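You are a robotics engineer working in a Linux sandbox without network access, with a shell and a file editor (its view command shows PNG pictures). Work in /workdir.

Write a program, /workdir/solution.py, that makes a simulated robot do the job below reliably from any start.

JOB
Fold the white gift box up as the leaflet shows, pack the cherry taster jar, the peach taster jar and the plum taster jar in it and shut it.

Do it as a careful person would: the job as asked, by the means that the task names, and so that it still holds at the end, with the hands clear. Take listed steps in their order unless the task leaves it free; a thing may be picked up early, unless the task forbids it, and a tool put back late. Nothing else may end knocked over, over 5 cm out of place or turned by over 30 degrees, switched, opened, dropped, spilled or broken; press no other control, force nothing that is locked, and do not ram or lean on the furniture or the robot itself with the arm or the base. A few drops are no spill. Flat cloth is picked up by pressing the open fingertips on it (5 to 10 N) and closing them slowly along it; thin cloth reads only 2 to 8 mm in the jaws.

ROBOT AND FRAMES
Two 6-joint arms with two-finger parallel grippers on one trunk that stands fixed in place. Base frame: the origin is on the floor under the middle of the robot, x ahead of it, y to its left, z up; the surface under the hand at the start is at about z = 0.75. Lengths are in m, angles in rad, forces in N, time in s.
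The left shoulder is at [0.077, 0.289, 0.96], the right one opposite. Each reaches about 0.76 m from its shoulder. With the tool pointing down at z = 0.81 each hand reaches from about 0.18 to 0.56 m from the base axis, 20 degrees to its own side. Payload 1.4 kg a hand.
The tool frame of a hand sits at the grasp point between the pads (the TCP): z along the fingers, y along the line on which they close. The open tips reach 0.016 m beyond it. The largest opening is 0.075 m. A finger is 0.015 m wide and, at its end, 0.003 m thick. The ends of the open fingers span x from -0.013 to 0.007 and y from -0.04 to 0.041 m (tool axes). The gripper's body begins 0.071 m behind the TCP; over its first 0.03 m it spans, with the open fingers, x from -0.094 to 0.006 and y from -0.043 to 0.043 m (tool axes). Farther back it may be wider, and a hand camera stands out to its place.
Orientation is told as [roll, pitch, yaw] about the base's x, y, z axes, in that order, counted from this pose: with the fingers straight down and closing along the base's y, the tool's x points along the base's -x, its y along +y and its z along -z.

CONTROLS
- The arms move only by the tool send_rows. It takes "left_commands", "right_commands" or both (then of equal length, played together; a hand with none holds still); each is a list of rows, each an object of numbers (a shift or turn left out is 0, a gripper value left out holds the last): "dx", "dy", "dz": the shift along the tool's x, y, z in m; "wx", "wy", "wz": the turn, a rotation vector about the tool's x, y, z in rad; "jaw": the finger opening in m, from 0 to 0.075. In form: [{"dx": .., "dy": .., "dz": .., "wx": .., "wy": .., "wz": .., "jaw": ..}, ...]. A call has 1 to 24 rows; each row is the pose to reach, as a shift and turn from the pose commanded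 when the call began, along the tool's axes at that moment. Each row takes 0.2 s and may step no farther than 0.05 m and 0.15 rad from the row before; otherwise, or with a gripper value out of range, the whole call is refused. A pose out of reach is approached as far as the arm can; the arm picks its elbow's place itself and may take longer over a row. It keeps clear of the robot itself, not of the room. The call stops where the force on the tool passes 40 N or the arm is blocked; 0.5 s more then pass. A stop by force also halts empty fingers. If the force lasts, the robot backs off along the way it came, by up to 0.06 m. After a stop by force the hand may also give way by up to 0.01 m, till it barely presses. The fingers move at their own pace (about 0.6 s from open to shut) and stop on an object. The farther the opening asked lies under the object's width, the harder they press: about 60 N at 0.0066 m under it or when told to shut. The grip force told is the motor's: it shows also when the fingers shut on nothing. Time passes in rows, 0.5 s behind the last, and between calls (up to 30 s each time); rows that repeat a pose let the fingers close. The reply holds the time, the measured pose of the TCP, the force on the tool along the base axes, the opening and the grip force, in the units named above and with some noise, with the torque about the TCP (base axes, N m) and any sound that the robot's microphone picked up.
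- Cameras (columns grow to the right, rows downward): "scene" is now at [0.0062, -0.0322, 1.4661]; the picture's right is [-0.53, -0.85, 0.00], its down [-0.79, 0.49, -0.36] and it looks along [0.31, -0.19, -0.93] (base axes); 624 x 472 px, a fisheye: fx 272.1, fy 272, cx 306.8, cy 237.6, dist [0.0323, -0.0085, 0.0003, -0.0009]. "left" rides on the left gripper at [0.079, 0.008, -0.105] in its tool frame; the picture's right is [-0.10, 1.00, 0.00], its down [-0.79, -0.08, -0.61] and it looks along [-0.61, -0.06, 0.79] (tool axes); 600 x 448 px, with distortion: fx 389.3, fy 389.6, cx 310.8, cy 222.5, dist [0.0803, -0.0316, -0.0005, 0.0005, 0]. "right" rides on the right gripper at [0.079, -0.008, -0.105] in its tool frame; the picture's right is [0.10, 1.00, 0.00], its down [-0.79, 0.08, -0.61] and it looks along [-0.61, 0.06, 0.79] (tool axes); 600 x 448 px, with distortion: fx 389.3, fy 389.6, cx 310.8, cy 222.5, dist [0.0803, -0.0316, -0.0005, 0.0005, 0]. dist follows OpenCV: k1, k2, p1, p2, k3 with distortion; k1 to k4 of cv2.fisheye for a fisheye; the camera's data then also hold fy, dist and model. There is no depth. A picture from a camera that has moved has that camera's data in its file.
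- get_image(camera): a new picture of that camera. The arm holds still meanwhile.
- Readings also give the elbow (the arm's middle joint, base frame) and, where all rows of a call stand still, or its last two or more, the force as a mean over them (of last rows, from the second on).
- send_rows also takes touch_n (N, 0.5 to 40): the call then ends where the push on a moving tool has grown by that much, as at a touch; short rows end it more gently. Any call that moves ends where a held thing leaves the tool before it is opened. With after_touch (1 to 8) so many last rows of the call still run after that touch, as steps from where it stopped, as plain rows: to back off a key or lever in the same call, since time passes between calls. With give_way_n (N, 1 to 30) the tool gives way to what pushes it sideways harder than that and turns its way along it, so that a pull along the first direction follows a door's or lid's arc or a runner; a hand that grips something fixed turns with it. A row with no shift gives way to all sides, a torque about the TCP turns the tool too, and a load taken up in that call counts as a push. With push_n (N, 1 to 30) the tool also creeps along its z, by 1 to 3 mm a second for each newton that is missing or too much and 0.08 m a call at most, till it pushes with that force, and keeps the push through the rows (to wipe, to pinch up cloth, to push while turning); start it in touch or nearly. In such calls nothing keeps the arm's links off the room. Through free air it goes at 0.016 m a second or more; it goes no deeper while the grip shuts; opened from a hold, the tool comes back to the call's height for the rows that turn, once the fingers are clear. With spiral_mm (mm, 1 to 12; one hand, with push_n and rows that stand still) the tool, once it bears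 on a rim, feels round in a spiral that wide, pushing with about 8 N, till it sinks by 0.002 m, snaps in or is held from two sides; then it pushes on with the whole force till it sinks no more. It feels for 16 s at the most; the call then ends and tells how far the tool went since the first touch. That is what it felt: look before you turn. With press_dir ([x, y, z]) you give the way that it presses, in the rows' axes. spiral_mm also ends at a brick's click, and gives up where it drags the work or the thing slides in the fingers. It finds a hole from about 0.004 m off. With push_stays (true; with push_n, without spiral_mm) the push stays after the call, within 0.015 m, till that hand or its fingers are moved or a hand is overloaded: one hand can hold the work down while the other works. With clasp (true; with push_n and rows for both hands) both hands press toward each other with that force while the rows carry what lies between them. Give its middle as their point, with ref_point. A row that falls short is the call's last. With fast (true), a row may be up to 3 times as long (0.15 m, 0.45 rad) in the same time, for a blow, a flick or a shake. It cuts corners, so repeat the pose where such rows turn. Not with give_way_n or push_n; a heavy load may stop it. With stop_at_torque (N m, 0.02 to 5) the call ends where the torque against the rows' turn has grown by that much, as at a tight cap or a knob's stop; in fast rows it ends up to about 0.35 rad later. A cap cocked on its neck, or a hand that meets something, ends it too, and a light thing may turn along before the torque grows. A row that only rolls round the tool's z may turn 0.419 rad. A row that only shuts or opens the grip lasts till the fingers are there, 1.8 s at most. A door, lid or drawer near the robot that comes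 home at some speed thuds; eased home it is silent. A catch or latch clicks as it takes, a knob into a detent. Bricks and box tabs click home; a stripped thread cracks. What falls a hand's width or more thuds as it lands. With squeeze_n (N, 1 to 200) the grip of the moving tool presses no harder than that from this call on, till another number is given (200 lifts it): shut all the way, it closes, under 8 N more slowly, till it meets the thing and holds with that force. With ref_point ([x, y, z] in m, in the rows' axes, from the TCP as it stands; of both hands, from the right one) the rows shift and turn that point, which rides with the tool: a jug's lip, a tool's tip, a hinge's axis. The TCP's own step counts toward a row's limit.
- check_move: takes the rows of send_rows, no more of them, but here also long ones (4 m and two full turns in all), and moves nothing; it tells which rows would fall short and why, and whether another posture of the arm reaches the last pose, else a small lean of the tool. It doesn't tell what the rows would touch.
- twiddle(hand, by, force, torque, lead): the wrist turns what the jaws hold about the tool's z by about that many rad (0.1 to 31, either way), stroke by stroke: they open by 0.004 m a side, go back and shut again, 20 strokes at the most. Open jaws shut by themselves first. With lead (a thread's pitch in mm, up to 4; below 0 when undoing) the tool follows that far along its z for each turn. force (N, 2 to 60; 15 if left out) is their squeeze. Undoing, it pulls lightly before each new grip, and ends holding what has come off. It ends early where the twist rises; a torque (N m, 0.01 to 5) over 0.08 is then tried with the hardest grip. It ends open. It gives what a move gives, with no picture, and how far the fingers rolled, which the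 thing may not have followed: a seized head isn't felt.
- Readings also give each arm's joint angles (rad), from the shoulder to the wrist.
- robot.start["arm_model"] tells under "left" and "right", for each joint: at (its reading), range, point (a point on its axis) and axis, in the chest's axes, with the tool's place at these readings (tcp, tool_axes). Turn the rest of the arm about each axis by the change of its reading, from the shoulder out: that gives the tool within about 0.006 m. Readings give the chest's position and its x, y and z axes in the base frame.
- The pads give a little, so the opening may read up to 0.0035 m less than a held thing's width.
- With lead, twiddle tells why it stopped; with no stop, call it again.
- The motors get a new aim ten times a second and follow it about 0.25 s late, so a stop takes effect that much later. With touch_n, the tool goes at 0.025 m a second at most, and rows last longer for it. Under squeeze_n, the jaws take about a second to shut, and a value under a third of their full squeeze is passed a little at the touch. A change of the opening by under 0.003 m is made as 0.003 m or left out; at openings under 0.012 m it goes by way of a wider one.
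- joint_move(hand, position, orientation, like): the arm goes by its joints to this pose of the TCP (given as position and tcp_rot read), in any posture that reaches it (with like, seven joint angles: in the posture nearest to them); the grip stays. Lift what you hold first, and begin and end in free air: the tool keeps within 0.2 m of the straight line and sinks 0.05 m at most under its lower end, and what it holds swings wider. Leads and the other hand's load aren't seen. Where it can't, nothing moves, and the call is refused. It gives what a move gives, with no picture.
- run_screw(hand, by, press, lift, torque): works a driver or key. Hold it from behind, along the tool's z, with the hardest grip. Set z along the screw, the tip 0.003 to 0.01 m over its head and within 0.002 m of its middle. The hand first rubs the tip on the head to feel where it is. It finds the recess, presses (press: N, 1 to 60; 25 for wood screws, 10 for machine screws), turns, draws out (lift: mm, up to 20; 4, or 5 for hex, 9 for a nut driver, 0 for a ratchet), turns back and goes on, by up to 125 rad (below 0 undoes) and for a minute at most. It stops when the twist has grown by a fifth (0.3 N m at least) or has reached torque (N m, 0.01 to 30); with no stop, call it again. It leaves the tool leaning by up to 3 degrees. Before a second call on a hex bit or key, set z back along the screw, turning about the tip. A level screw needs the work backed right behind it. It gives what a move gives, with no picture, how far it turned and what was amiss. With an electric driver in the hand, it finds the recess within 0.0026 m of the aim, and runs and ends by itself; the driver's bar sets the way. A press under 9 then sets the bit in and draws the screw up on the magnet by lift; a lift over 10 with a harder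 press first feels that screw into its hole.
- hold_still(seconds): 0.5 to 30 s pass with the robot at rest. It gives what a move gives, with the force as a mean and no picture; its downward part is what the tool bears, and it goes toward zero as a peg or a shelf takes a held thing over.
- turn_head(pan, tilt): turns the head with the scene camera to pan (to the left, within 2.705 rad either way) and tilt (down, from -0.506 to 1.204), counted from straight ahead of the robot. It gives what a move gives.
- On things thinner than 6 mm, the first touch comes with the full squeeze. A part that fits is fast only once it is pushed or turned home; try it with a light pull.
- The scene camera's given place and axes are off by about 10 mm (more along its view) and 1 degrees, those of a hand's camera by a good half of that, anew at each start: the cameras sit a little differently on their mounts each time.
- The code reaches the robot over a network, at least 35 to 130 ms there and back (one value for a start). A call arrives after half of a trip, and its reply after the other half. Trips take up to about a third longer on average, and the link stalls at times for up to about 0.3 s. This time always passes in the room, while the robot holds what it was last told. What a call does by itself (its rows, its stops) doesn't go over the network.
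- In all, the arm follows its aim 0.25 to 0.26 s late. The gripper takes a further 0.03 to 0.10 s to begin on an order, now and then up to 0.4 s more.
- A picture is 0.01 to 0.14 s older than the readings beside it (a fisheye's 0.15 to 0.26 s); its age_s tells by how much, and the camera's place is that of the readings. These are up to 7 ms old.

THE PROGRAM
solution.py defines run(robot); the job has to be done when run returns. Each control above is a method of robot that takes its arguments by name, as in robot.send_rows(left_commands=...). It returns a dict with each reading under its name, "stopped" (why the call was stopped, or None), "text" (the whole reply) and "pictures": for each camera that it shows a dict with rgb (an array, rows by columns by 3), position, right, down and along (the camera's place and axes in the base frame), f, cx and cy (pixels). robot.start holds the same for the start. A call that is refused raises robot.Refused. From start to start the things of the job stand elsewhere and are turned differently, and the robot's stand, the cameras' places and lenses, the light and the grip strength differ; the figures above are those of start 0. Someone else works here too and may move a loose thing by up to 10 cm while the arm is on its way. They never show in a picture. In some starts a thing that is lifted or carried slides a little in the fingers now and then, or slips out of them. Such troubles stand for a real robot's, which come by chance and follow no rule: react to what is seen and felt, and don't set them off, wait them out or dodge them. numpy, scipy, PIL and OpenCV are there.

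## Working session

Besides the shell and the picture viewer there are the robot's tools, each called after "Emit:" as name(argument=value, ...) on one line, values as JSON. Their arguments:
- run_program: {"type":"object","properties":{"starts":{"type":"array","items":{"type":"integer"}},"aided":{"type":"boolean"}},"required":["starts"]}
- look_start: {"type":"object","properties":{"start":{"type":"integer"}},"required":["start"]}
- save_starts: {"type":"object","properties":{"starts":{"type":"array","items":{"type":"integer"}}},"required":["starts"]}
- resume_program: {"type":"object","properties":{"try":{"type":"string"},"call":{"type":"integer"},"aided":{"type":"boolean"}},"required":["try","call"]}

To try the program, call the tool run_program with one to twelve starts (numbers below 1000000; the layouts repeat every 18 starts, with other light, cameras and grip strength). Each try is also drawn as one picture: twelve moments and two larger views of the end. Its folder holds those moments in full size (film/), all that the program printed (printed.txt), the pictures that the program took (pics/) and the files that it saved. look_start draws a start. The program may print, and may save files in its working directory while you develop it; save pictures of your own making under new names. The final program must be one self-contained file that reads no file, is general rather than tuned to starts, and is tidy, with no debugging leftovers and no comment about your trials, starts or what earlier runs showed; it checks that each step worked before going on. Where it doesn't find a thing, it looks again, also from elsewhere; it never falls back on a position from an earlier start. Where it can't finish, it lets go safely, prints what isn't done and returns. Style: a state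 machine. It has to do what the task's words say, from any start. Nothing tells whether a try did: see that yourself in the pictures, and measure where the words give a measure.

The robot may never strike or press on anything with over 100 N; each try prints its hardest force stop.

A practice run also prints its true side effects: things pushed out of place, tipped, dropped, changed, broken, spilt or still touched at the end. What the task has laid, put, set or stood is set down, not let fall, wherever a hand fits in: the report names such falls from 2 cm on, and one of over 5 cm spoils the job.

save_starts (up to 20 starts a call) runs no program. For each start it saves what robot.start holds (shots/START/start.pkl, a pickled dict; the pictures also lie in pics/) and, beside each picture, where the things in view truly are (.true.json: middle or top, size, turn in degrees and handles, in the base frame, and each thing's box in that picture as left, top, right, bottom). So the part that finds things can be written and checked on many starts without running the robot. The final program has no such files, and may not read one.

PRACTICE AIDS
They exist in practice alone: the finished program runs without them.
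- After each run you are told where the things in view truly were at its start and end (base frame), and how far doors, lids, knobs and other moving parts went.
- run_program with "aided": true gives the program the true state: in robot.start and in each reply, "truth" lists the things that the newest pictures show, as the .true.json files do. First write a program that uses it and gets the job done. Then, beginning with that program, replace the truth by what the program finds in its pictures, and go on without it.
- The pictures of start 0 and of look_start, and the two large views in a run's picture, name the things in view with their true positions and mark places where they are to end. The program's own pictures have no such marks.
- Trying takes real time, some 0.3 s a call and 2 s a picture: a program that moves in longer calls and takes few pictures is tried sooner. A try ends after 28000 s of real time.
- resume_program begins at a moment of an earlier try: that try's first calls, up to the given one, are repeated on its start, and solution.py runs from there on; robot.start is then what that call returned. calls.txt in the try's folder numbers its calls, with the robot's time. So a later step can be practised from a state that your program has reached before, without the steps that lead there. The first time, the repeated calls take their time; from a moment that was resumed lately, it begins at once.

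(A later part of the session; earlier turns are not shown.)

```bash
cd /workdir && cat src/look.py src/track.py
```

```text
# ---------------------------------------------------------------- finding the box's state anew

CORNER_CUTS = np.cumsum([len(p.outline) for p in PANELS])[:-1]


class Palette:
    """The hues that card and table have had in a camera's pictures."""
    SIZE = 60

    def __init__(self):
        self.counts = np.zeros((2, self.SIZE, self.SIZE), np.float32)

    def hues(self, rgb):
        red, green, blue = np.moveaxis(np.log(rgb + 6), -1, 0)
        warmth, purple = (red - blue + 0.6) / 0.04, (0.6 * red + 0.4 * blue - green + 0.25) / 0.01
        return tuple(np.clip([warmth, purple], 0, self.SIZE - 1).astype(int))

    def learn(self, hues, card, table):
        for counts, mask in zip(self.counts, (card, table)):
            np.add.at(counts, (hues[0][mask], hues[1][mask]), 1)

    def votes(self, hues):
        blurred = lambda counts, sigma: cv2.GaussianBlur(counts, (0, 0), 0.8, sigmaY=sigma) / (counts.sum() + 1)
        card, table = (blurred(self.counts[0], 1.5) + blurred(self.counts[0], 9)) / 2, blurred(self.counts[1], 1.5)
        return ((card - table) / (card + table + 1e-4))[hues]


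class Shape:
    """Where a picture speaks for the card in front of the bare table and where against it, at a third of its size."""

    def __init__(self, sight, bare, palette):
        self.sight, self.palette, size = sight, palette, tuple(sight.view.size // 3)
        small = lambda img: cv2.resize(img[:3 * size[1], :3 * size[0]].astype(np.float32), size, interpolation=cv2.INTER_AREA)
        rays = sight.view.rays(3 * np.moveaxis(np.mgrid[:size[1], :size[0]][::-1], 0, -1) + 1) @ sight.T[:3, :3].T
        ground = sight.T[:3, 3] + rays * ((sight.T[2, 3] - TABLE) / np.maximum(-rays[:, 2:], 1e-3))
        self.hues, self.clear = palette.hues(small(sight.view.rgb)), small(sight.hidden) < 0.1
        self.tabletop, votes = bare(ground).reshape(self.clear.shape), palette.votes(self.hues)
        self.votes = votes * self.clear * self.tabletop * np.float32(3 if sight.view.fisheye else 1)

    def mask(self, corners):
        """The pixels within the panels that have these corners."""
        px = np.clip((self.sight.view.project(corners, self.sight.T) - 1) / 3, -600, 600)
        mask = np.zeros(self.votes.shape, np.uint8)
        for outline in np.split((16 * px).astype(np.int32), CORNER_CUTS):
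            cv2.fillPoly(mask, [outline], 1, shift=4)
        return mask

    def cover(self, corners):
        return float(np.vdot(self.votes, self.mask(corners).astype(np.float32))) / 8

    def teach(self, box):
        """Tell the palette what is card and what is table, now that the box is known."""
        mask = self.mask(np.vstack(box.corners()))
        card, near = cv2.erode(mask, None) > 0, cv2.dilate(mask, None, iterations=2) > 0
        self.palette.learn(self.hues, card & self.clear, ~near & self.clear & self.tabletop)


class Search:
    """Explains some pictures by the box's seat, its angles and the panel that it lies on, starting from what is expected."""

    def __init__(self, shapes, expected, spread, lying, others):
        self.shapes, self.expected, self.spread, self.lying = shapes, expected.angles, spread.copy(), lying
        self.place, self.angles, self.others = place_of(expected.seat()), expected.angles, [box.angles for box in others]

    def box(self, angles=None):
        flat = Box(np.eye(4), self.angles if angles is None else angles).flat(self.lying)
        return flat.at(on_table(*self.place) @ flat.T)

    def score(self, angles, edges=True):
        box = self.box(angles)
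        corners, surprise = np.vstack(box.corners()), np.minimum(((angles - self.expected) / self.spread) ** 2, 6 + 60 * DEG / self.spread)
        total = 0.5 * sum(shape.cover(corners) for shape in self.shapes) - 1.2 * surprise.sum()
        return total + sum((edge_matches(box, shape.sight) - 0.35).sum() for shape in self.shapes * edges)

    def outline_fit(self):
        """A measure of how well the box's outline, as it is now, fits at a place."""
        corners = apply(inv(on_table(*self.place)), np.vstack(self.box().corners()))
        return lambda place: sum(shape.cover(apply(on_table(*place), corners)) for shape in self.shapes)

    def likely(self, places, count):
        """A few of some places, well apart, where the outline fits best."""
        places, chosen = sorted(places, key=self.outline_fit(), reverse=True), []
        for place in places[:40]:
            if all(apart(on_table(*place), on_table(*other)) > 0.08 for other in chosen):
                chosen.append(place)
        return chosen[:count]

    def slide(self, steps):
        """Climb to the place where the outline fits best."""
        cover, moves = self.outline_fit(), np.vstack([np.zeros(3), np.diag([1, 1, 8]), -np.diag([1, 1, 8])])
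        for step in steps:
            for _ in range(8):
                best = np.argmax([cover(self.place + step * MM * move) for move in moves])
                if best == 0:
                    break
                self.place = self.place + step * MM * moves[best]

    def fit(self, most, reach):
        return fit(self.box(), [shape.sight for shape in self.shapes], [0.02, 0.02, 0.04, 0.008, 0.008, 0.002], np.minimum(self.spread, most),
                   [np.repeat([0.004, 0.001], 3)] * len(self.shapes), reach)

    def swing(self, creases, edges=True):
        """Try other states of the box, and then some creases at all likely angles."""
        options = [self.angles] + [np.where(self.spread > 20 * DEG, angles, self.angles) for angles in self.others]
        for k in [None, *creases]:
            if k:
                tries = self.angles[k] + np.arange(-170, 171, 5) * DEG
                tries = tries[(tries > -50 * DEG) & (tries < 125 * DEG) & (abs(tries - self.angles[k]) < 2.5 * self.spread[k])]
                options = [self.angles] + [np.where(np.arange(len(PANELS)) == k, angle, self.angles) for angle in tries]
            self.angles = max(options, key=lambda angles: self.score(angles, edges))

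    def run(self, place=None):
        """The fit that the search ends in, from the expected place or from a rough one."""
        if place is not None:
            self.place = place
            self.slide([24, 12, 6])
            self.swing(np.flatnonzero(self.spread > 20 * DEG), False)
            self.slide([8, 4, 2])
        result = self.fit(4 * DEG, (12, 8, 5))
        self.place = place_of(result.box.seat())
        self.swing(np.flatnonzero(self.spread > 4 * DEG))
        result = self.fit(4 * DEG, (8, 5, 3, 2))
        doubtful = np.flatnonzero((result.expected > 11) & (result.found < 0.25 * result.expected) & (self.spread < 20 * DEG))
        if result.share > 0.45 and doubtful.any():
            self.spread[doubtful] = np.maximum(self.spread[doubtful], 19 * DEG)
            self.swing(np.repeat(doubtful, 2))
            result = self.fit(4 * DEG, (8, 5, 3, 2))
        return result


def grid(*spans):
    """Places or shifts in x, y and yaw."""
    return vec(*np.meshgrid(*(np.arange(lo, hi + 1e-6, step) for (lo, hi), step in zip(spans, (0.04, 0.04, 0.3))))).reshape(-1, 3)


NEARBY, ANYWHERE = grid((-0.12, 0.12), (-0.12, 0.12), (-0.6, 0.6)), grid((0.24, 0.64), (-0.16, 0.4), (-3, 3))


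def locate(shapes, expected, spread, others=(), anywhere=False):
    """The box as some pictures show it; its angles may be off the expected ones by their spreads, or like those of other states."""
    search = lambda lying: Search(shapes, expected, spread, lying, others)
    tippy = any(3 < box["back"] < 60 for box in [expected, *others])
    lyings = ("floor", "back")[:1 + tippy][::-1 if expected.T[2, 2] < 0.998 else 1]
    places = ANYWHERE if anywhere else NEARBY + place_of(expected.seat())
    rough = ((lying, place) for lying in lyings for place in search(lying).likely(places, 2 + 2 * anywhere))
    results = []
    for lying, place in chain([(lying, None) for lying in lyings], rough):
        results.append(search(lying).run(place))
        if results[-1].share > 0.72 and results[-1].found.sum() > 50:
            break
    return max(results, key=lambda result: result.found.sum() - 0.35 * result.expected.sum())


def stays(shapes, box):
    """Whether the edges in some pictures agree with the box as it is taken to be, or too few are in view to tell."""
    result = fit(box, [shape.sight for shape in shapes], [0.02, 0.02, 0.04, 0.008, 0.008, 0.002], np.full(len(PANELS), 3 * DEG),
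                 [np.repeat([0.004, 0.001], 3)] * len(shapes), (20, 10, 5, 3))
    return result.expected.sum() < 25 or result.share > 0.45 and apart(result.box.seat(), box.seat()) < 9 * MM


# ---------------------------------------------------------------- following the box in pictures

def edge_samples(step=5 * MM):
    """Points along the panels' outlines: panel, place, outward normal and whether the edge is cut."""
    rows = []
    for k, p in enumerate(PANELS):
        corners = p.outline
        sense = np.sign(cv2.contourArea(corners.astype(np.float32), True))
        for i, (a, b) in enumerate(zip(corners, np.roll(corners, -1, 0))):
            length = np.linalg.norm(b - a)
            n = int(length / step + 0.2)
            for t in (np.arange(n) + 0.5) / max(n, 1):
                rows.append((k, *(a + t * (b - a)), *(sense * np.array([b[1] - a[1], a[0] - b[0]]) / length), i not in p.creases))
    rows = np.array(rows, float)
    return rows[:, 0].astype(int), rows[:, 1:3], rows[:, 3:5], rows[:, 5] > 0


def lineage():
    """Which creases move which panel."""
    moves = np.zeros((len(PANELS), len(PANELS)), bool)
    for k, p in enumerate(PANELS[1:], 1):
        moves[k] = moves[INDEX[p.parent]]
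        moves[k, k] = True
    return moves


EDGE_PANEL, EDGE_POINT, EDGE_NORMAL, EDGE_CUT = edge_samples()
MOVES = lineage()


def first_hit(frames, eye, pts):
    """For rays from the eye through points: the nearest panel met, and how far along (1 is at the point)."""
    nearest, which = np.full(len(pts), np.inf), np.full(len(pts), -1)
    for k, (p, F) in enumerate(zip(PANELS, frames)):
        origin, rays = (eye - F[:3, 3]) @ F[:3, :3], (pts - eye) @ F[:3, :3]
        level = CARD if origin[2] > CARD / 2 else 0.0
        t = (level - origin[2]) / np.where(abs(rays[:, 2]) < 1e-9, 1e-9, rays[:, 2])
        hit = (t > 0) & (t < nearest) & (p.beyond((origin + rays * t[:, None]).T) < 0)
        nearest[hit], which[hit] = t[hit], k
    return nearest, which


def visible_edges(box, view, T):
    """The edge points that a camera at T should show: panel, place, outward and lengthwise direction, and if the ground is darker."""
    frames = box.frames
    eye = T[:3, 3]
    R, p = frames[EDGE_PANEL, :3, :3], frames[EDGE_PANEL, :3, 3]
    height = ((eye - p) * R[:, :, 2]).sum(1) - CARD / 2
    X = np.einsum("nij,nj->ni", R, np.c_[EDGE_POINT, CARD * (height > 0)]) + p
    N = np.einsum("nij,nj->ni", R[:, :, :2], EDGE_NORMAL)
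    to_eye = eye - X
    distance = np.linalg.norm(to_eye, axis=1)
    px = view.project(X, T)
    ok = (px > 4).all(1) & (px < view.size - 5).all(1) & (to_eye @ T[:3, 2] < -0.5 * distance * (not view.fisheye) - 0.02)
    ok[ok] = first_hit(frames, eye, X[ok] - N[ok] * 0.3 * MM)[0] > 1 - 2.5 * MM / distance[ok]
    k, X, N, cut, distance, height = EDGE_PANEL[ok], X[ok], N[ok], EDGE_CUT[ok], distance[ok], height[ok]
    facing = ((eye - X) * N).sum(1) / distance
    sideways = N + (X - eye) / distance[:, None] * facing[:, None]
    sideways /= np.linalg.norm(sideways, axis=1, keepdims=True) + 1e-9
    behind = first_hit(frames, eye, X + sideways * 2.5 * MM)[1]
    strong = (abs(height) / distance > 0.15) & ((behind < 0) | (cut & (facing > 0.3)))
    return [v[strong | cut] for v in (k, X, N, np.cross(frames[k, :3, 2], N), strong)]


class Sight:
    """A picture made ready for finding the card's edges."""

    def __init__(self, view, T, balls):
        self.view, self.T = view, T
        rgb = cv2.GaussianBlur(view.rgb.astype(np.float32), (0, 0), 0.7)
        self.pale = np.log(rgb[..., 2] + 12)
        self.hidden = np.zeros(self.pale.shape, np.float32)
        centres = apply(inv(T), balls[:, :3])
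        ring = np.linspace(0, 2 * np.pi, 12, endpoint=False)
        for c, r in zip(centres, balls[:, 3] + 3 * MM):
            if c[2] > 0.3 * norm(c) and norm(c) > 1.2 * r:
                u = unit(np.cross(c, EX))
                rim = c + r * (np.outer(np.cos(ring), u) + np.outer(np.sin(ring), np.cross(unit(c), u)))
                cv2.fillConvexPoly(self.hidden, np.clip(view.pixels(rim), -2000, 2000).astype(np.int32), 1)

    def profiles(self, px, normals, offsets, strong):
        """How much each place along the normals looks like the end of a white face, or like any edge where none is expected to be strong."""
        at = (px[:, None] + normals[:, None] * offsets[:, None]).astype(np.float32)
        step = normals[:, None].astype(np.float32) * 0.8
        grab = lambda img, p: cv2.remap(img, p[..., 0], p[..., 1], cv2.INTER_LINEAR, borderMode=cv2.BORDER_REPLICATE)
        drop = grab(self.pale, at - step) - grab(self.pale, at + step)
        drop[~strong] = abs(drop[~strong])
        peak = (drop >= np.roll(drop, 1, 1)) & (drop > np.roll(drop, -1, 1))
        peak[:, [0, -1]] = False
        return np.clip((drop - 0.05) / 0.15, 0, 1) * peak * (grab(self.hidden, at) < 0.5)


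def edge_rows(box, sight, T, faint=False):
    """The edge points that a picture should show: panel, place, pixel, outward normal there, and its slope in space."""
    k, X, N, along, strong = visible_edges(box, sight.view, T)
    px = sight.view.project(X, T)
    seen = (sight.hidden[px[:, 1].astype(int), px[:, 0].astype(int)] < 0.5) & (strong | faint)
    k, X, N, along, strong, px = (v[seen] for v in (k, X, N, along, strong, px))
    D = np.moveaxis(sight.view.project(X + 1e-4 * np.eye(3)[:, None], T) - px, 0, -1) / 1e-4
    normals = unit(np.einsum("nij,nj->ni", D, along)[:, ::-1] * [1, -1])
    G = np.einsum("ni,nij->nj", normals, D)
    sign = np.sign((G * N).sum(1))[:, None]
    return k, X, px, normals * sign, G * sign, strong


def edge_matches(box, sight):
    """For each edge point that a picture should show, how well it does."""
    _, _, px, normals, _, strong = edge_rows(box, sight, sight.T, faint=True)
    offsets = np.arange(-6, 6.1)
    return (sight.profiles(px, normals, offsets, strong) * np.exp(-0.5 * (offsets / 3) ** 2)).max(1) if len(px) else np.zeros(0)


def skew_rows(G, X):
    """Rows of the Jacobian for a small turn about the origin and a shift."""
    return np.c_[np.cross(X, G), G]


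def fit(box, sights, pose_sd, angle_sd, camera_sd, reach=(24, 12, 6, 3, 2)):
    """Fit the box and the cameras' poses to the edges in some pictures, each held to its prior by a spread."""
    n = len(PANELS)
    sd = np.r_[pose_sd, angle_sd, np.concatenate(camera_sd)] + 1e-7
    x = np.zeros(len(sd))

    def state(x):
        eyes = [nudged(sight.T, c) for sight, c in zip(sights, x[6 + n:].reshape(-1, 6))]
        return Box(nudged(box.T, x[:6]), box.angles + x[6:6 + n]), eyes

    for span in reach:
        now, eyes = state(x)
        frames = now.frames
        pivots = np.array([apply(F, p.pivot) for F, p in zip(frames, PANELS)])
        axes = np.array([F[:3, :3] @ p.axis for F, p in zip(frames, PANELS)])
        offsets = np.arange(-2 * span - 1, 2 * span + 1.1, 0.25 if span < 4 else 0.5)
        rows, votes, panels = [], [], []
        for i, (sight, T) in enumerate(zip(sights, eyes)):
            k, X, px, normals, G, strong = edge_rows(now, sight, T)
            if not len(k):
                continue
            J = np.zeros((len(k), len(x)))
            J[:, :6] = skew_rows(G, X - now.T[:3, 3])
            J[:, 6:6 + n] = (np.cross(axes[None], X[:, None] - pivots[None]) * G[:, None]).sum(2) * MOVES[k]
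            J[:, 6 + n + 6 * i:12 + n + 6 * i] = -skew_rows(G, X - T[:3, 3])
            rows.append(J * sd)
            votes.append(sight.profiles(px, normals, offsets, strong))
            panels.append(k)
        if not rows:
            return Fit(box, [sight.T for sight in sights], np.diag(sd ** 2), np.zeros(n), np.zeros(n))
        J, V, k = np.vstack(rows), np.vstack(votes), np.concatenate(panels)
        step = np.zeros(len(x))
        for width in span * np.array([1, 1, 0.8, 0.6, 0.5, 0.4, 0.4]):
            w = V * np.exp(-0.5 * ((offsets - (J @ step)[:, None]) / width) ** 2)
            total = w.sum(1)
            weight = total / (total + 0.15) / (1.5 ** 2 + width ** 2)
            H = (J.T * weight) @ J + np.eye(len(x))
            step = np.linalg.solve(H, J.T @ (weight * (w @ offsets) / (total + 1e-9)) - x / sd)
        x = x + step * sd
    now, eyes = state(x)
    matched = total > 0.3
    return Fit(now, eyes, np.linalg.inv(H) * np.outer(sd, sd), np.bincount(k, minlength=n), np.bincount(k[matched], minlength=n))


class Fit:
    def __init__(self, box, cameras, cov, expected, found):
        self.box, self.cameras, self.cov, self.expected, self.found = box, cameras, cov, expected, found
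        self.share = found.sum() / max(expected.sum(), 1)

    def shows(self, name):
        """Whether enough was seen of what a crease moves."""
        moved = MOVES[:, INDEX[name]]
        return self.found[moved].sum() > max(5, 0.45 * self.expected[moved].sum())
```

```bash
cd /workdir && cat src/cell.py src/rig.py
```

```text
# ---------------------------------------------------------------- the robot at its table

class Cell:
    """The robot at its table, and what it knows of the things there."""

    def __init__(self, robot):
        self.rig = Rig(robot)
        self.arms = self.rig.arms
        self.box = Box(on_table(0.4, 0.15, 0))
        self.table = self.tray = self.leaflet = self.wanted = None
        self.jars, self.palettes = {}, {arm: Palette() for arm in self.arms + [None]}

    @property
    def things(self):
        """What the hands and the box must keep clear of."""
        jars = [Slab(*foot[:2], 0, 0, 0, foot[2] - TABLE + JAR_HEIGHT, JAR_RADIUS) for name, foot in self.jars.items() if name != self.wanted]
        return [thing for thing in (self.tray, self.leaflet) if thing] + jars

    def inside_table(self, pts):
        """How far inside the table's near and right edges points lie."""
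        return rotate(inv(self.table), pts - self.table[:3, 3])[..., :2].min(-1)

    def bare(self, pts):
        """Which points at the table's level are sure to be on the table and before the leaflet."""
        before_leaflet = apply(self.leaflet.back, pts)[:, 0] < -self.leaflet.half[0] - 0.01
        return (self.inside_table(pts) > 0.01) & before_leaflet & (norm(pts[:, :2]) < 0.9)

    def seat_room(self, seats):
        """The room that the box would have on some seats, from other things and from the table's edge."""
        pts = apply(seats, self.box.local().rim())
        return np.concatenate([gap_among(pts, ROBOT_BODY + self.things) / (15 * MM), self.inside_table(pts[..., :4, :]) / (20 * MM)], -1)

    def seat_lack(self, seats):
        """What speaks against seats for the box: their distance and their lack of room."""
        now = self.box.seat()
        away = np.c_[seats[:, :2, 3] - now[:2, 3], 0.05 * (seats[:, :2, 0] - now[:2, 0])] / 0.15
        return np.c_[away, -away, lack(self.seat_room(seats))]

    def stops_toward(self, goal, share):
        """Seats, told from the present one, that lead the box part of the way to a goal and round what lies between."""
        seat = self.box.seat()
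        places = [place_of(seat)]
        way = share * np.r_[goal[:2, 3] - seat[:2, 3], wrap(heading(goal) - heading(seat))]
        detours = vec(*np.mgrid[-0.09:0.091:0.015, -0.09:0.091:0.015], 0).reshape(-1, 3)
        for t in np.linspace(0, 1, 4 + int(abs(way[2])))[1:]:
            options = places[0] + t * way + detours
            passed = places[-1] + np.linspace(0.25, 1, 4)[:, None, None] * (options - places[-1])
            cost = cost_of(lack(self.seat_room(on_table(*np.moveaxis(passed, -1, 0))))).sum(0) + (norm(detours) / 0.01) ** 2
            places.append(options[cost.argmin()] if t < 1 or share < 1 else places[0] + way)
        return list(inv(seat) @ on_table(*np.transpose(places)))

    def plan_move(self, goal):
        """A plan that takes the box to a seat, or as far toward it as the hands can at once."""
        spin = abs(wrap(heading(goal) - heading(self.box.seat())))
        for share in np.array([1, 0.5, 0.25]) / max(1, spin / (1.0 if self.box["back"] < 35 else 2.2)):
            for motions in move_jobs(self.box, self.stops_toward(goal, share)):
                choice = Job(self, *motions).best()
                if choice.room > 0.4:
                    return choice
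        raise Trouble("the box can't be moved")

    # Moving

    def travel(self, arm, goal, jaw=None, keep_other=True):
        """Bring an arm to joint angles through free air."""
        jaw = arm.jaw if jaw is None else jaw
        for _ in range(3):
            self.rig.settle(arm)
            if abs(arm.aims[:6] + arm.bend(goal) - goal).max() < 1e-3 and arm.jaw == jaw:
                return
            way = route(arm, goal, max(jaw, arm.gap), self.rig.other(arm), self.box, self.things)
            if way is None and not keep_other:
                self.park(self.rig.other(arm))
                return self.travel(arm, goal, jaw)
            if way is None:
                raise Trouble("no free way for the %s arm" % arm.side)
            self.rig.move(arm, way, jaw)
            if abs(arm.q - goal).max() < 0.04:
                return
            arm.astray = True
        raise Trouble("the %s arm is held up" % arm.side)

    def upper_first(self):
        return sorted(self.arms, key=lambda arm: -arm.tool[2, 3])

    def park(self, *arms):
        for arm in arms:
            side = np.sign(arm.chain.point[0, 1])
            self.travel(arm, arm.solve(pose(turn(side * 0.6 * EZ) @ DOWN, [0.25, side * 0.43, TABLE + 0.24]))[0])

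    def back_out(self, arm, jaw):
        """Let go where the hand is, and draw it back along its fingers as far as the arm reaches."""
        q, leeway = arm.solve(backed(arm.tool, np.linspace(0, 70 * MM, 8)))
        jaw = 0 if arm.laden else max(jaw, arm.gap)
        self.rig.move(arm, arm.q, jaw, rest=3)
        self.rig.move(arm, q[:max(1, int(np.cumprod(leeway > 0).sum()))], jaw, speed=0.08)

    def joints(self, choice):
        return [arm.solve(self.box.seat() @ np.array([key.T for key in keys]))[0] for arm, keys in zip(choice.arms, choice.keys)]

    def approach(self, choice):
        """Bring the hand that begins a plan to its first key; gives its arm."""
        joints, (first, second) = self.joints(choice), choice.arms
        if len(joints) == 1 or room_between(both_balls(first, joints[0], WIDE), standing(second)).min() < 1.5:
            self.park(second)
        hand = min(moments(choice.keys)[0])
        self.travel(choice.arms[hand], joints[hand][0], choice.keys[hand][0].jaw, keep_other=False)
        return choice.arms[hand]

    def perform(self, choice):
        """Play a plan's keys; after a stop the hands let go and back out."""
        seat, joints, begun = self.box.seat(), self.joints(choice), []

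        def manner(moment):
            hand, i = min(moment.items())
            pace = choice.keys[hand][i].pace
            return list(moment), pace, i == 0, i * bool(pace["rest"])

        try:
            for (hands, pace, arriving, _), group in groupby(moments(choice.keys), manner):
                group, motions = list(group), {}
                for hand in hands:
                    arm, steps = choice.arms[hand], [moment[hand] for moment in group]
                    keys = [choice.keys[hand][i] for i in steps]
                    if arriving:
                        self.travel(arm, joints[hand][0], keys[0].jaw)
                        begun.append(hand)
                    else:
                        motions[arm] = joints[hand][steps], [key.jaw for key in keys], np.array([key.load(seat) for key in keys])
                if motions and not self.rig.move_together(motions, **pace) and self.rig.reply["stopped"]:
                    raise Trouble("a move was stopped: %s" % self.rig.reply["stopped"])
                if keys[-1].box:
                    self.box = keys[-1].box.at(seat @ keys[-1].box.T)
        except Trouble:
            for hand in sorted(begun, reverse=True):
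                self.back_out(choice.arms[hand], choice.keys[hand][-1].jaw)
            raise

    # Looking

    def clear_postures(self, arm, targets, distance):
        """Postures in free air from which a hand's camera points at one of some targets."""
        q = viewpoints(arm, targets, distance, len(targets))
        side = np.sign(arm.chain.point[0, 1]) * (balls(arm, q, arm.jaw)[:, :OUTER, 1] - targets[:, 1].mean())
        q = q[np.argsort(side.min(1) < -0.05, kind="stable")[:max(30, min(200, (side.min(1) > -0.05).sum()))]]
        q = q[free_room(arm, q, arm.jaw, self.rig.other(arm), self.box, self.things).min(1) > 4]
        return q[np.argsort(norm((q - arm.q) * JOINT_WEIGHTS) + RANDOM.random(len(q)))]

    def viewpoint(self, arm, names, states):
        """A posture from which a hand's camera shows much of the box in some states, and of some panels above all; or None."""
        targets = self.box.spot("floor", 0, 15, 30) + 0.02 * RANDOM.normal(size=(4000, 3))
        q = self.clear_postures(arm, targets, (0.28, 0.38))[:40]
        fingers = Sight(arm.lens, arm.tool @ arm.mount, np.c_[balls(arm, arm.q, arm.gap), RADII])
        weights = np.array([3 if p.name in names else 0.5 for p in PANELS])
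        edges = lambda box, q: np.bincount(edge_rows(box.at(self.box.T), fingers, arm.tool_at(q) @ arm.mount)[0], minlength=len(PANELS))
        return max(q, key=lambda q: sum(weights @ np.sqrt(edges(box, q)) for box in states), default=None)

    def shapes(self, arms):
        """Pictures from some hands and from the head, ready for finding the box."""
        return [Shape(self.rig.sight(arm), self.bare, self.palettes[arm]) for arm in arms + [None]]

    def glance(self, names, states):
        """Bring the free hands to where they see the box well, and take pictures."""
        looking = []
        for arm in self.upper_first():
            goal = None if arm.laden else self.viewpoint(arm, names, states)
            if goal is None:
                self.park(arm)
            else:
                self.travel(arm, goal, keep_other=bool(looking))
                looking.append(arm)
        return self.shapes(looking)

    def level_at(self, p):
        """The point under p on the table, on the tray or on the box's floor."""
        within = lambda seat, half: (abs(apply(inv(seat), p)[:2]) < half).all()
        height = 4 * MM * within(self.tray.seat, self.tray.half) or CARD * within(self.box.seat(), [0.09, 0.05])
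        return np.r_[p[:2], TABLE + height]

    def survey_table(self):
        """Find the table's edges, the leaflet, the tray and the jars in a picture of the scene camera; gives the picture."""
        self.park(*self.arms[::-1])
        sight = self.rig.sight()
        self.table, (share, tray) = find_table(sight)[1], find_tray(sight)
        if share < 0.3:
            raise Trouble("the tray isn't in view")
        foot = find_leaflet(sight, self.table)[1]
        self.tray = Slab(*tray[:2, 3], heading(tray), *TRAY[:2], TRAY[2])
        self.leaflet = Slab(*apply(foot, [LEAFLET[1] / 2, 0, 0])[:2], heading(foot), *LEAFLET[[1, 0, 2]])
        self.jars = {name: find_jar(sight, name, self.level_at(tray[:3, 3]), 0.16)[1] for name in LIDS}
        return sight

    def calibrate(self):
        """Learn the arms' and cameras' errors from pictures of the flat blank."""
        survey = Survey(self.arms, self.box)
        for arm in self.arms:
            arm.error = Arm.USUAL.copy()
            target = apply(self.box.T, RANDOM.uniform([-0.1, -0.03, 0], [0.1, 0.12, 0], (5000, 3)))
            q = viewpoints(arm, target, (0.24, 0.33), len(target))
            q = q[free_room(arm, q, WIDE, self.rig.other(arm), self.box, self.things).min(1) > 4]
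            if len(q) < 14:
                raise Trouble("the %s camera can't be brought over the blank" % arm.side)
            chosen = [q[norm(q - np.median(q, 0)).argmin()]]
            while len(chosen) < 14:
                chosen.append(q[norm((q[:, None] - chosen) * JOINT_WEIGHTS).min(1).argmax()])
            for goal in chosen:
                self.travel(arm, goal, WIDE)
                sight = self.rig.sight(arm)
                if survey.add(arm, sight):
                    Shape(sight, self.bare, self.palettes[arm]).teach(survey.box)
                    if len(survey.shots[arm]) in (1, 3):
                        survey.solve()
                if len(survey.shots[arm]) == 9:
                    break
            if len(survey.shots[arm]) < 5:
                raise Trouble("the %s camera doesn't find the blank" % arm.side)
            survey.solve()
            survey.add_fingertips(arm)
            self.park(arm)
        survey.solve()
        sight = self.rig.sight()
        if apart(find_blank(sight)[1], self.box.T) > 15 * MM:
            raise Trouble("the blank was moved while it was measured")
        self.box = survey.box
        result = fit(self.box, [sight], np.zeros(6), np.zeros(len(PANELS)), [np.repeat([0.02, 0.015], 3)], (12, 8, 4, 3, 2))
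        self.rig.scene_error, sight.T = difference(result.cameras[0], sight.view.T), result.cameras[0]
        Shape(sight, self.bare, self.palettes[None]).teach(self.box)


# ---------------------------------------------------------------- the robot

class Rig:
    """Moves the arms along paths of true joint angles, and takes pictures."""

    def __init__(self, robot):
        self.robot = robot
        self.arms = [Arm(robot.start, side) for side in ("left", "right")]
        self.scene_error = np.zeros(6)
        self.reply, self.clicks = robot.start, 0

    def other(self, arm):
        return self.arms[arm is self.arms[0]]

    def take(self, reply):
        self.reply = reply
        self.clicks += "click" in reply["text"]
        for arm in self.arms:
            arm.read(reply)
        return reply

    def rows(self, ways, speed):
        """For each arm the aims of its joints and its opening in every row, along straight lines between given ones."""
        ways = {arm: np.vstack([arm.aims, way]) for arm, way in ways.items()}
        stops = np.arange(len(next(iter(ways.values()))))
        along = lambda way, t: np.stack([np.interp(t, stops, k) for k in way.T], -1)
        t, steps = np.linspace(0, stops[-1], 16 * stops[-1] + 1), []
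        for arm, way in ways.items():
            fine = along(way, t)
            T = arm.chain.forward(fine[:, :6])[0]
            steps += [norm(np.diff(T[:, :3, 3], axis=0)) / (0.2 * speed),
                      norm(rotvec(T[1:, :3, :3] @ np.swapaxes(T[:-1, :3, :3], 1, 2))) / min(0.13, 1.2 * speed),
                      np.abs(np.diff(fine[:, :6], axis=0)).max(1) / 0.16, np.abs(np.diff(fine[:, 6])) / 0.02]
        count = np.r_[0, np.cumsum(np.max(steps, 0) + 1e-6)]
        t = np.interp(np.linspace(0, count[-1], int(count[-1]) + 2)[1:], count, t)
        return {arm: along(way, t) for arm, way in ways.items()}

    def send(self, paths, options):
        """One call's worth of rows; gives how many were done before a stop or one that fell short, else None."""
        commands, poses = {}, {}
        for arm, path in paths.items():
            poses[arm] = np.array([arm.aim, *arm.chain.forward(path[:24, :6])[0]])
            commands[arm.side + "_commands"] = rows = []
            for D, jaw in zip(inv(arm.aim) @ poses[arm][1:], path[:, 6]):
                rows.append(dict(zip(("dx", "dy", "dz", "wx", "wy", "wz"), map(float, np.r_[D[:3, 3], rotvec(D[:3, :3])]))))
                if abs(jaw - arm.jaw) > 4 * MM or (jaw == path[-1, 6] and jaw != arm.jaw):
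                    rows[-1]["jaw"] = arm.jaw = float(np.clip(jaw, 0, WIDE))
            arm.aim = poses[arm][-1]
        reply = self.take(self.robot.send_rows(**commands, **options))
        if reply["stopped"]:
            row = re.search(r"stopped in row (\d+)", reply["text"])
            done = int(row[1]) - 1 if row else len(rows) - 1
            for arm in self.arms:
                arm.aim = arm.reading
            for arm, path in paths.items():
                arm.jaw = path[done, 6]
            return done
        short = re.search(r"out of reach.*?row (\d+).*?short by ([\d.]+) m and ([\d.]+) rad", reply["text"])
        if short:
            for arm in paths:
                last, missed = poses[arm][int(short[1]) - 1:][:2]
                step = difference(missed, last)
                lost = (float(short[2]) + 0.1 * float(short[3])) / (norm(step[3:]) + 0.1 * norm(step[:3]) + 1e-9)
                arm.aim, arm.astray = nudged(last, max(1 - lost, 0) * step), True
            return int(short[1]) - 1

    def follow(self, ways, speed, rest=0, persist=0, **options):
        """Play aims of the joints; so many times go on although something slid out from between the fingers."""
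        idle = {arm: arm.aims[None] for arm in self.arms if arm not in ways}
        paths = {arm: np.vstack([path] + [path[-1]] * rest) for arm, path in self.rows(ways, speed).items()}
        for first in range(0, len(next(iter(paths.values()))), 24):
            done = self.send({arm: path[first:] for arm, path in paths.items()}, options)
            if done is not None:
                slid = "left the tool" in str(self.reply["stopped"])
                if slid and idle:
                    self.send(self.rows(idle, speed), {})
                rest_of_way = {arm: path[first + done:] for arm, path in paths.items()}
                return bool(slid and persist) and self.follow(rest_of_way, speed, rest, persist - 1, **options)
        return True

    def move_together(self, motions, speed=0.18, dwell=0, **options):
        """Take arms through true joint angles, leaning on the soft joints so that the fingertips exert given loads."""
        ways = {arm: np.c_[qs - arm.bend(qs) + arm.give(qs, loads), np.broadcast_to(jaws, len(qs))] for arm, (qs, jaws, loads) in motions.items()}
        done = self.follow(ways, speed, **options)
        if done and dwell:
            self.take(self.robot.hold_still(seconds=dwell))
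        return done

    def settle(self, arm):
        """In free air, tell an arm its pose anew if a row has fallen short."""
        if arm.astray:
            T, angles = arm.reading, self.reply[arm.side + "_joint angles"]
            turned = Rotation.from_matrix(T[:3, :3] @ DOWN).as_euler("xyz")
            try:
                self.take(self.robot.joint_move(hand=arm.side, position=T[:3, 3].tolist(), orientation=turned.tolist(), like=list(angles)))
                arm.aim, arm.astray = T, False
            except self.robot.Refused:
                pass

    def move(self, arm, qs, jaws=None, **options):
        return self.move_together({arm: (np.atleast_2d(qs), arm.jaw if jaws is None else jaws, np.zeros(6))}, **options)

    def sight(self, arm=None):
        """A picture from a hand's camera, or from the scene camera, with the camera's true pose."""
        name = arm.side if arm else "scene"
        self.picture = self.robot.get_image(camera=name)
        view = View(self.picture["pictures"][name])
        T = arm.camera(view.T) if arm else nudged(view.T, self.scene_error)
        return Sight(view, T, np.vstack([np.c_[balls(a, a.q, a.gap), RADII] for a in self.arms]))
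```

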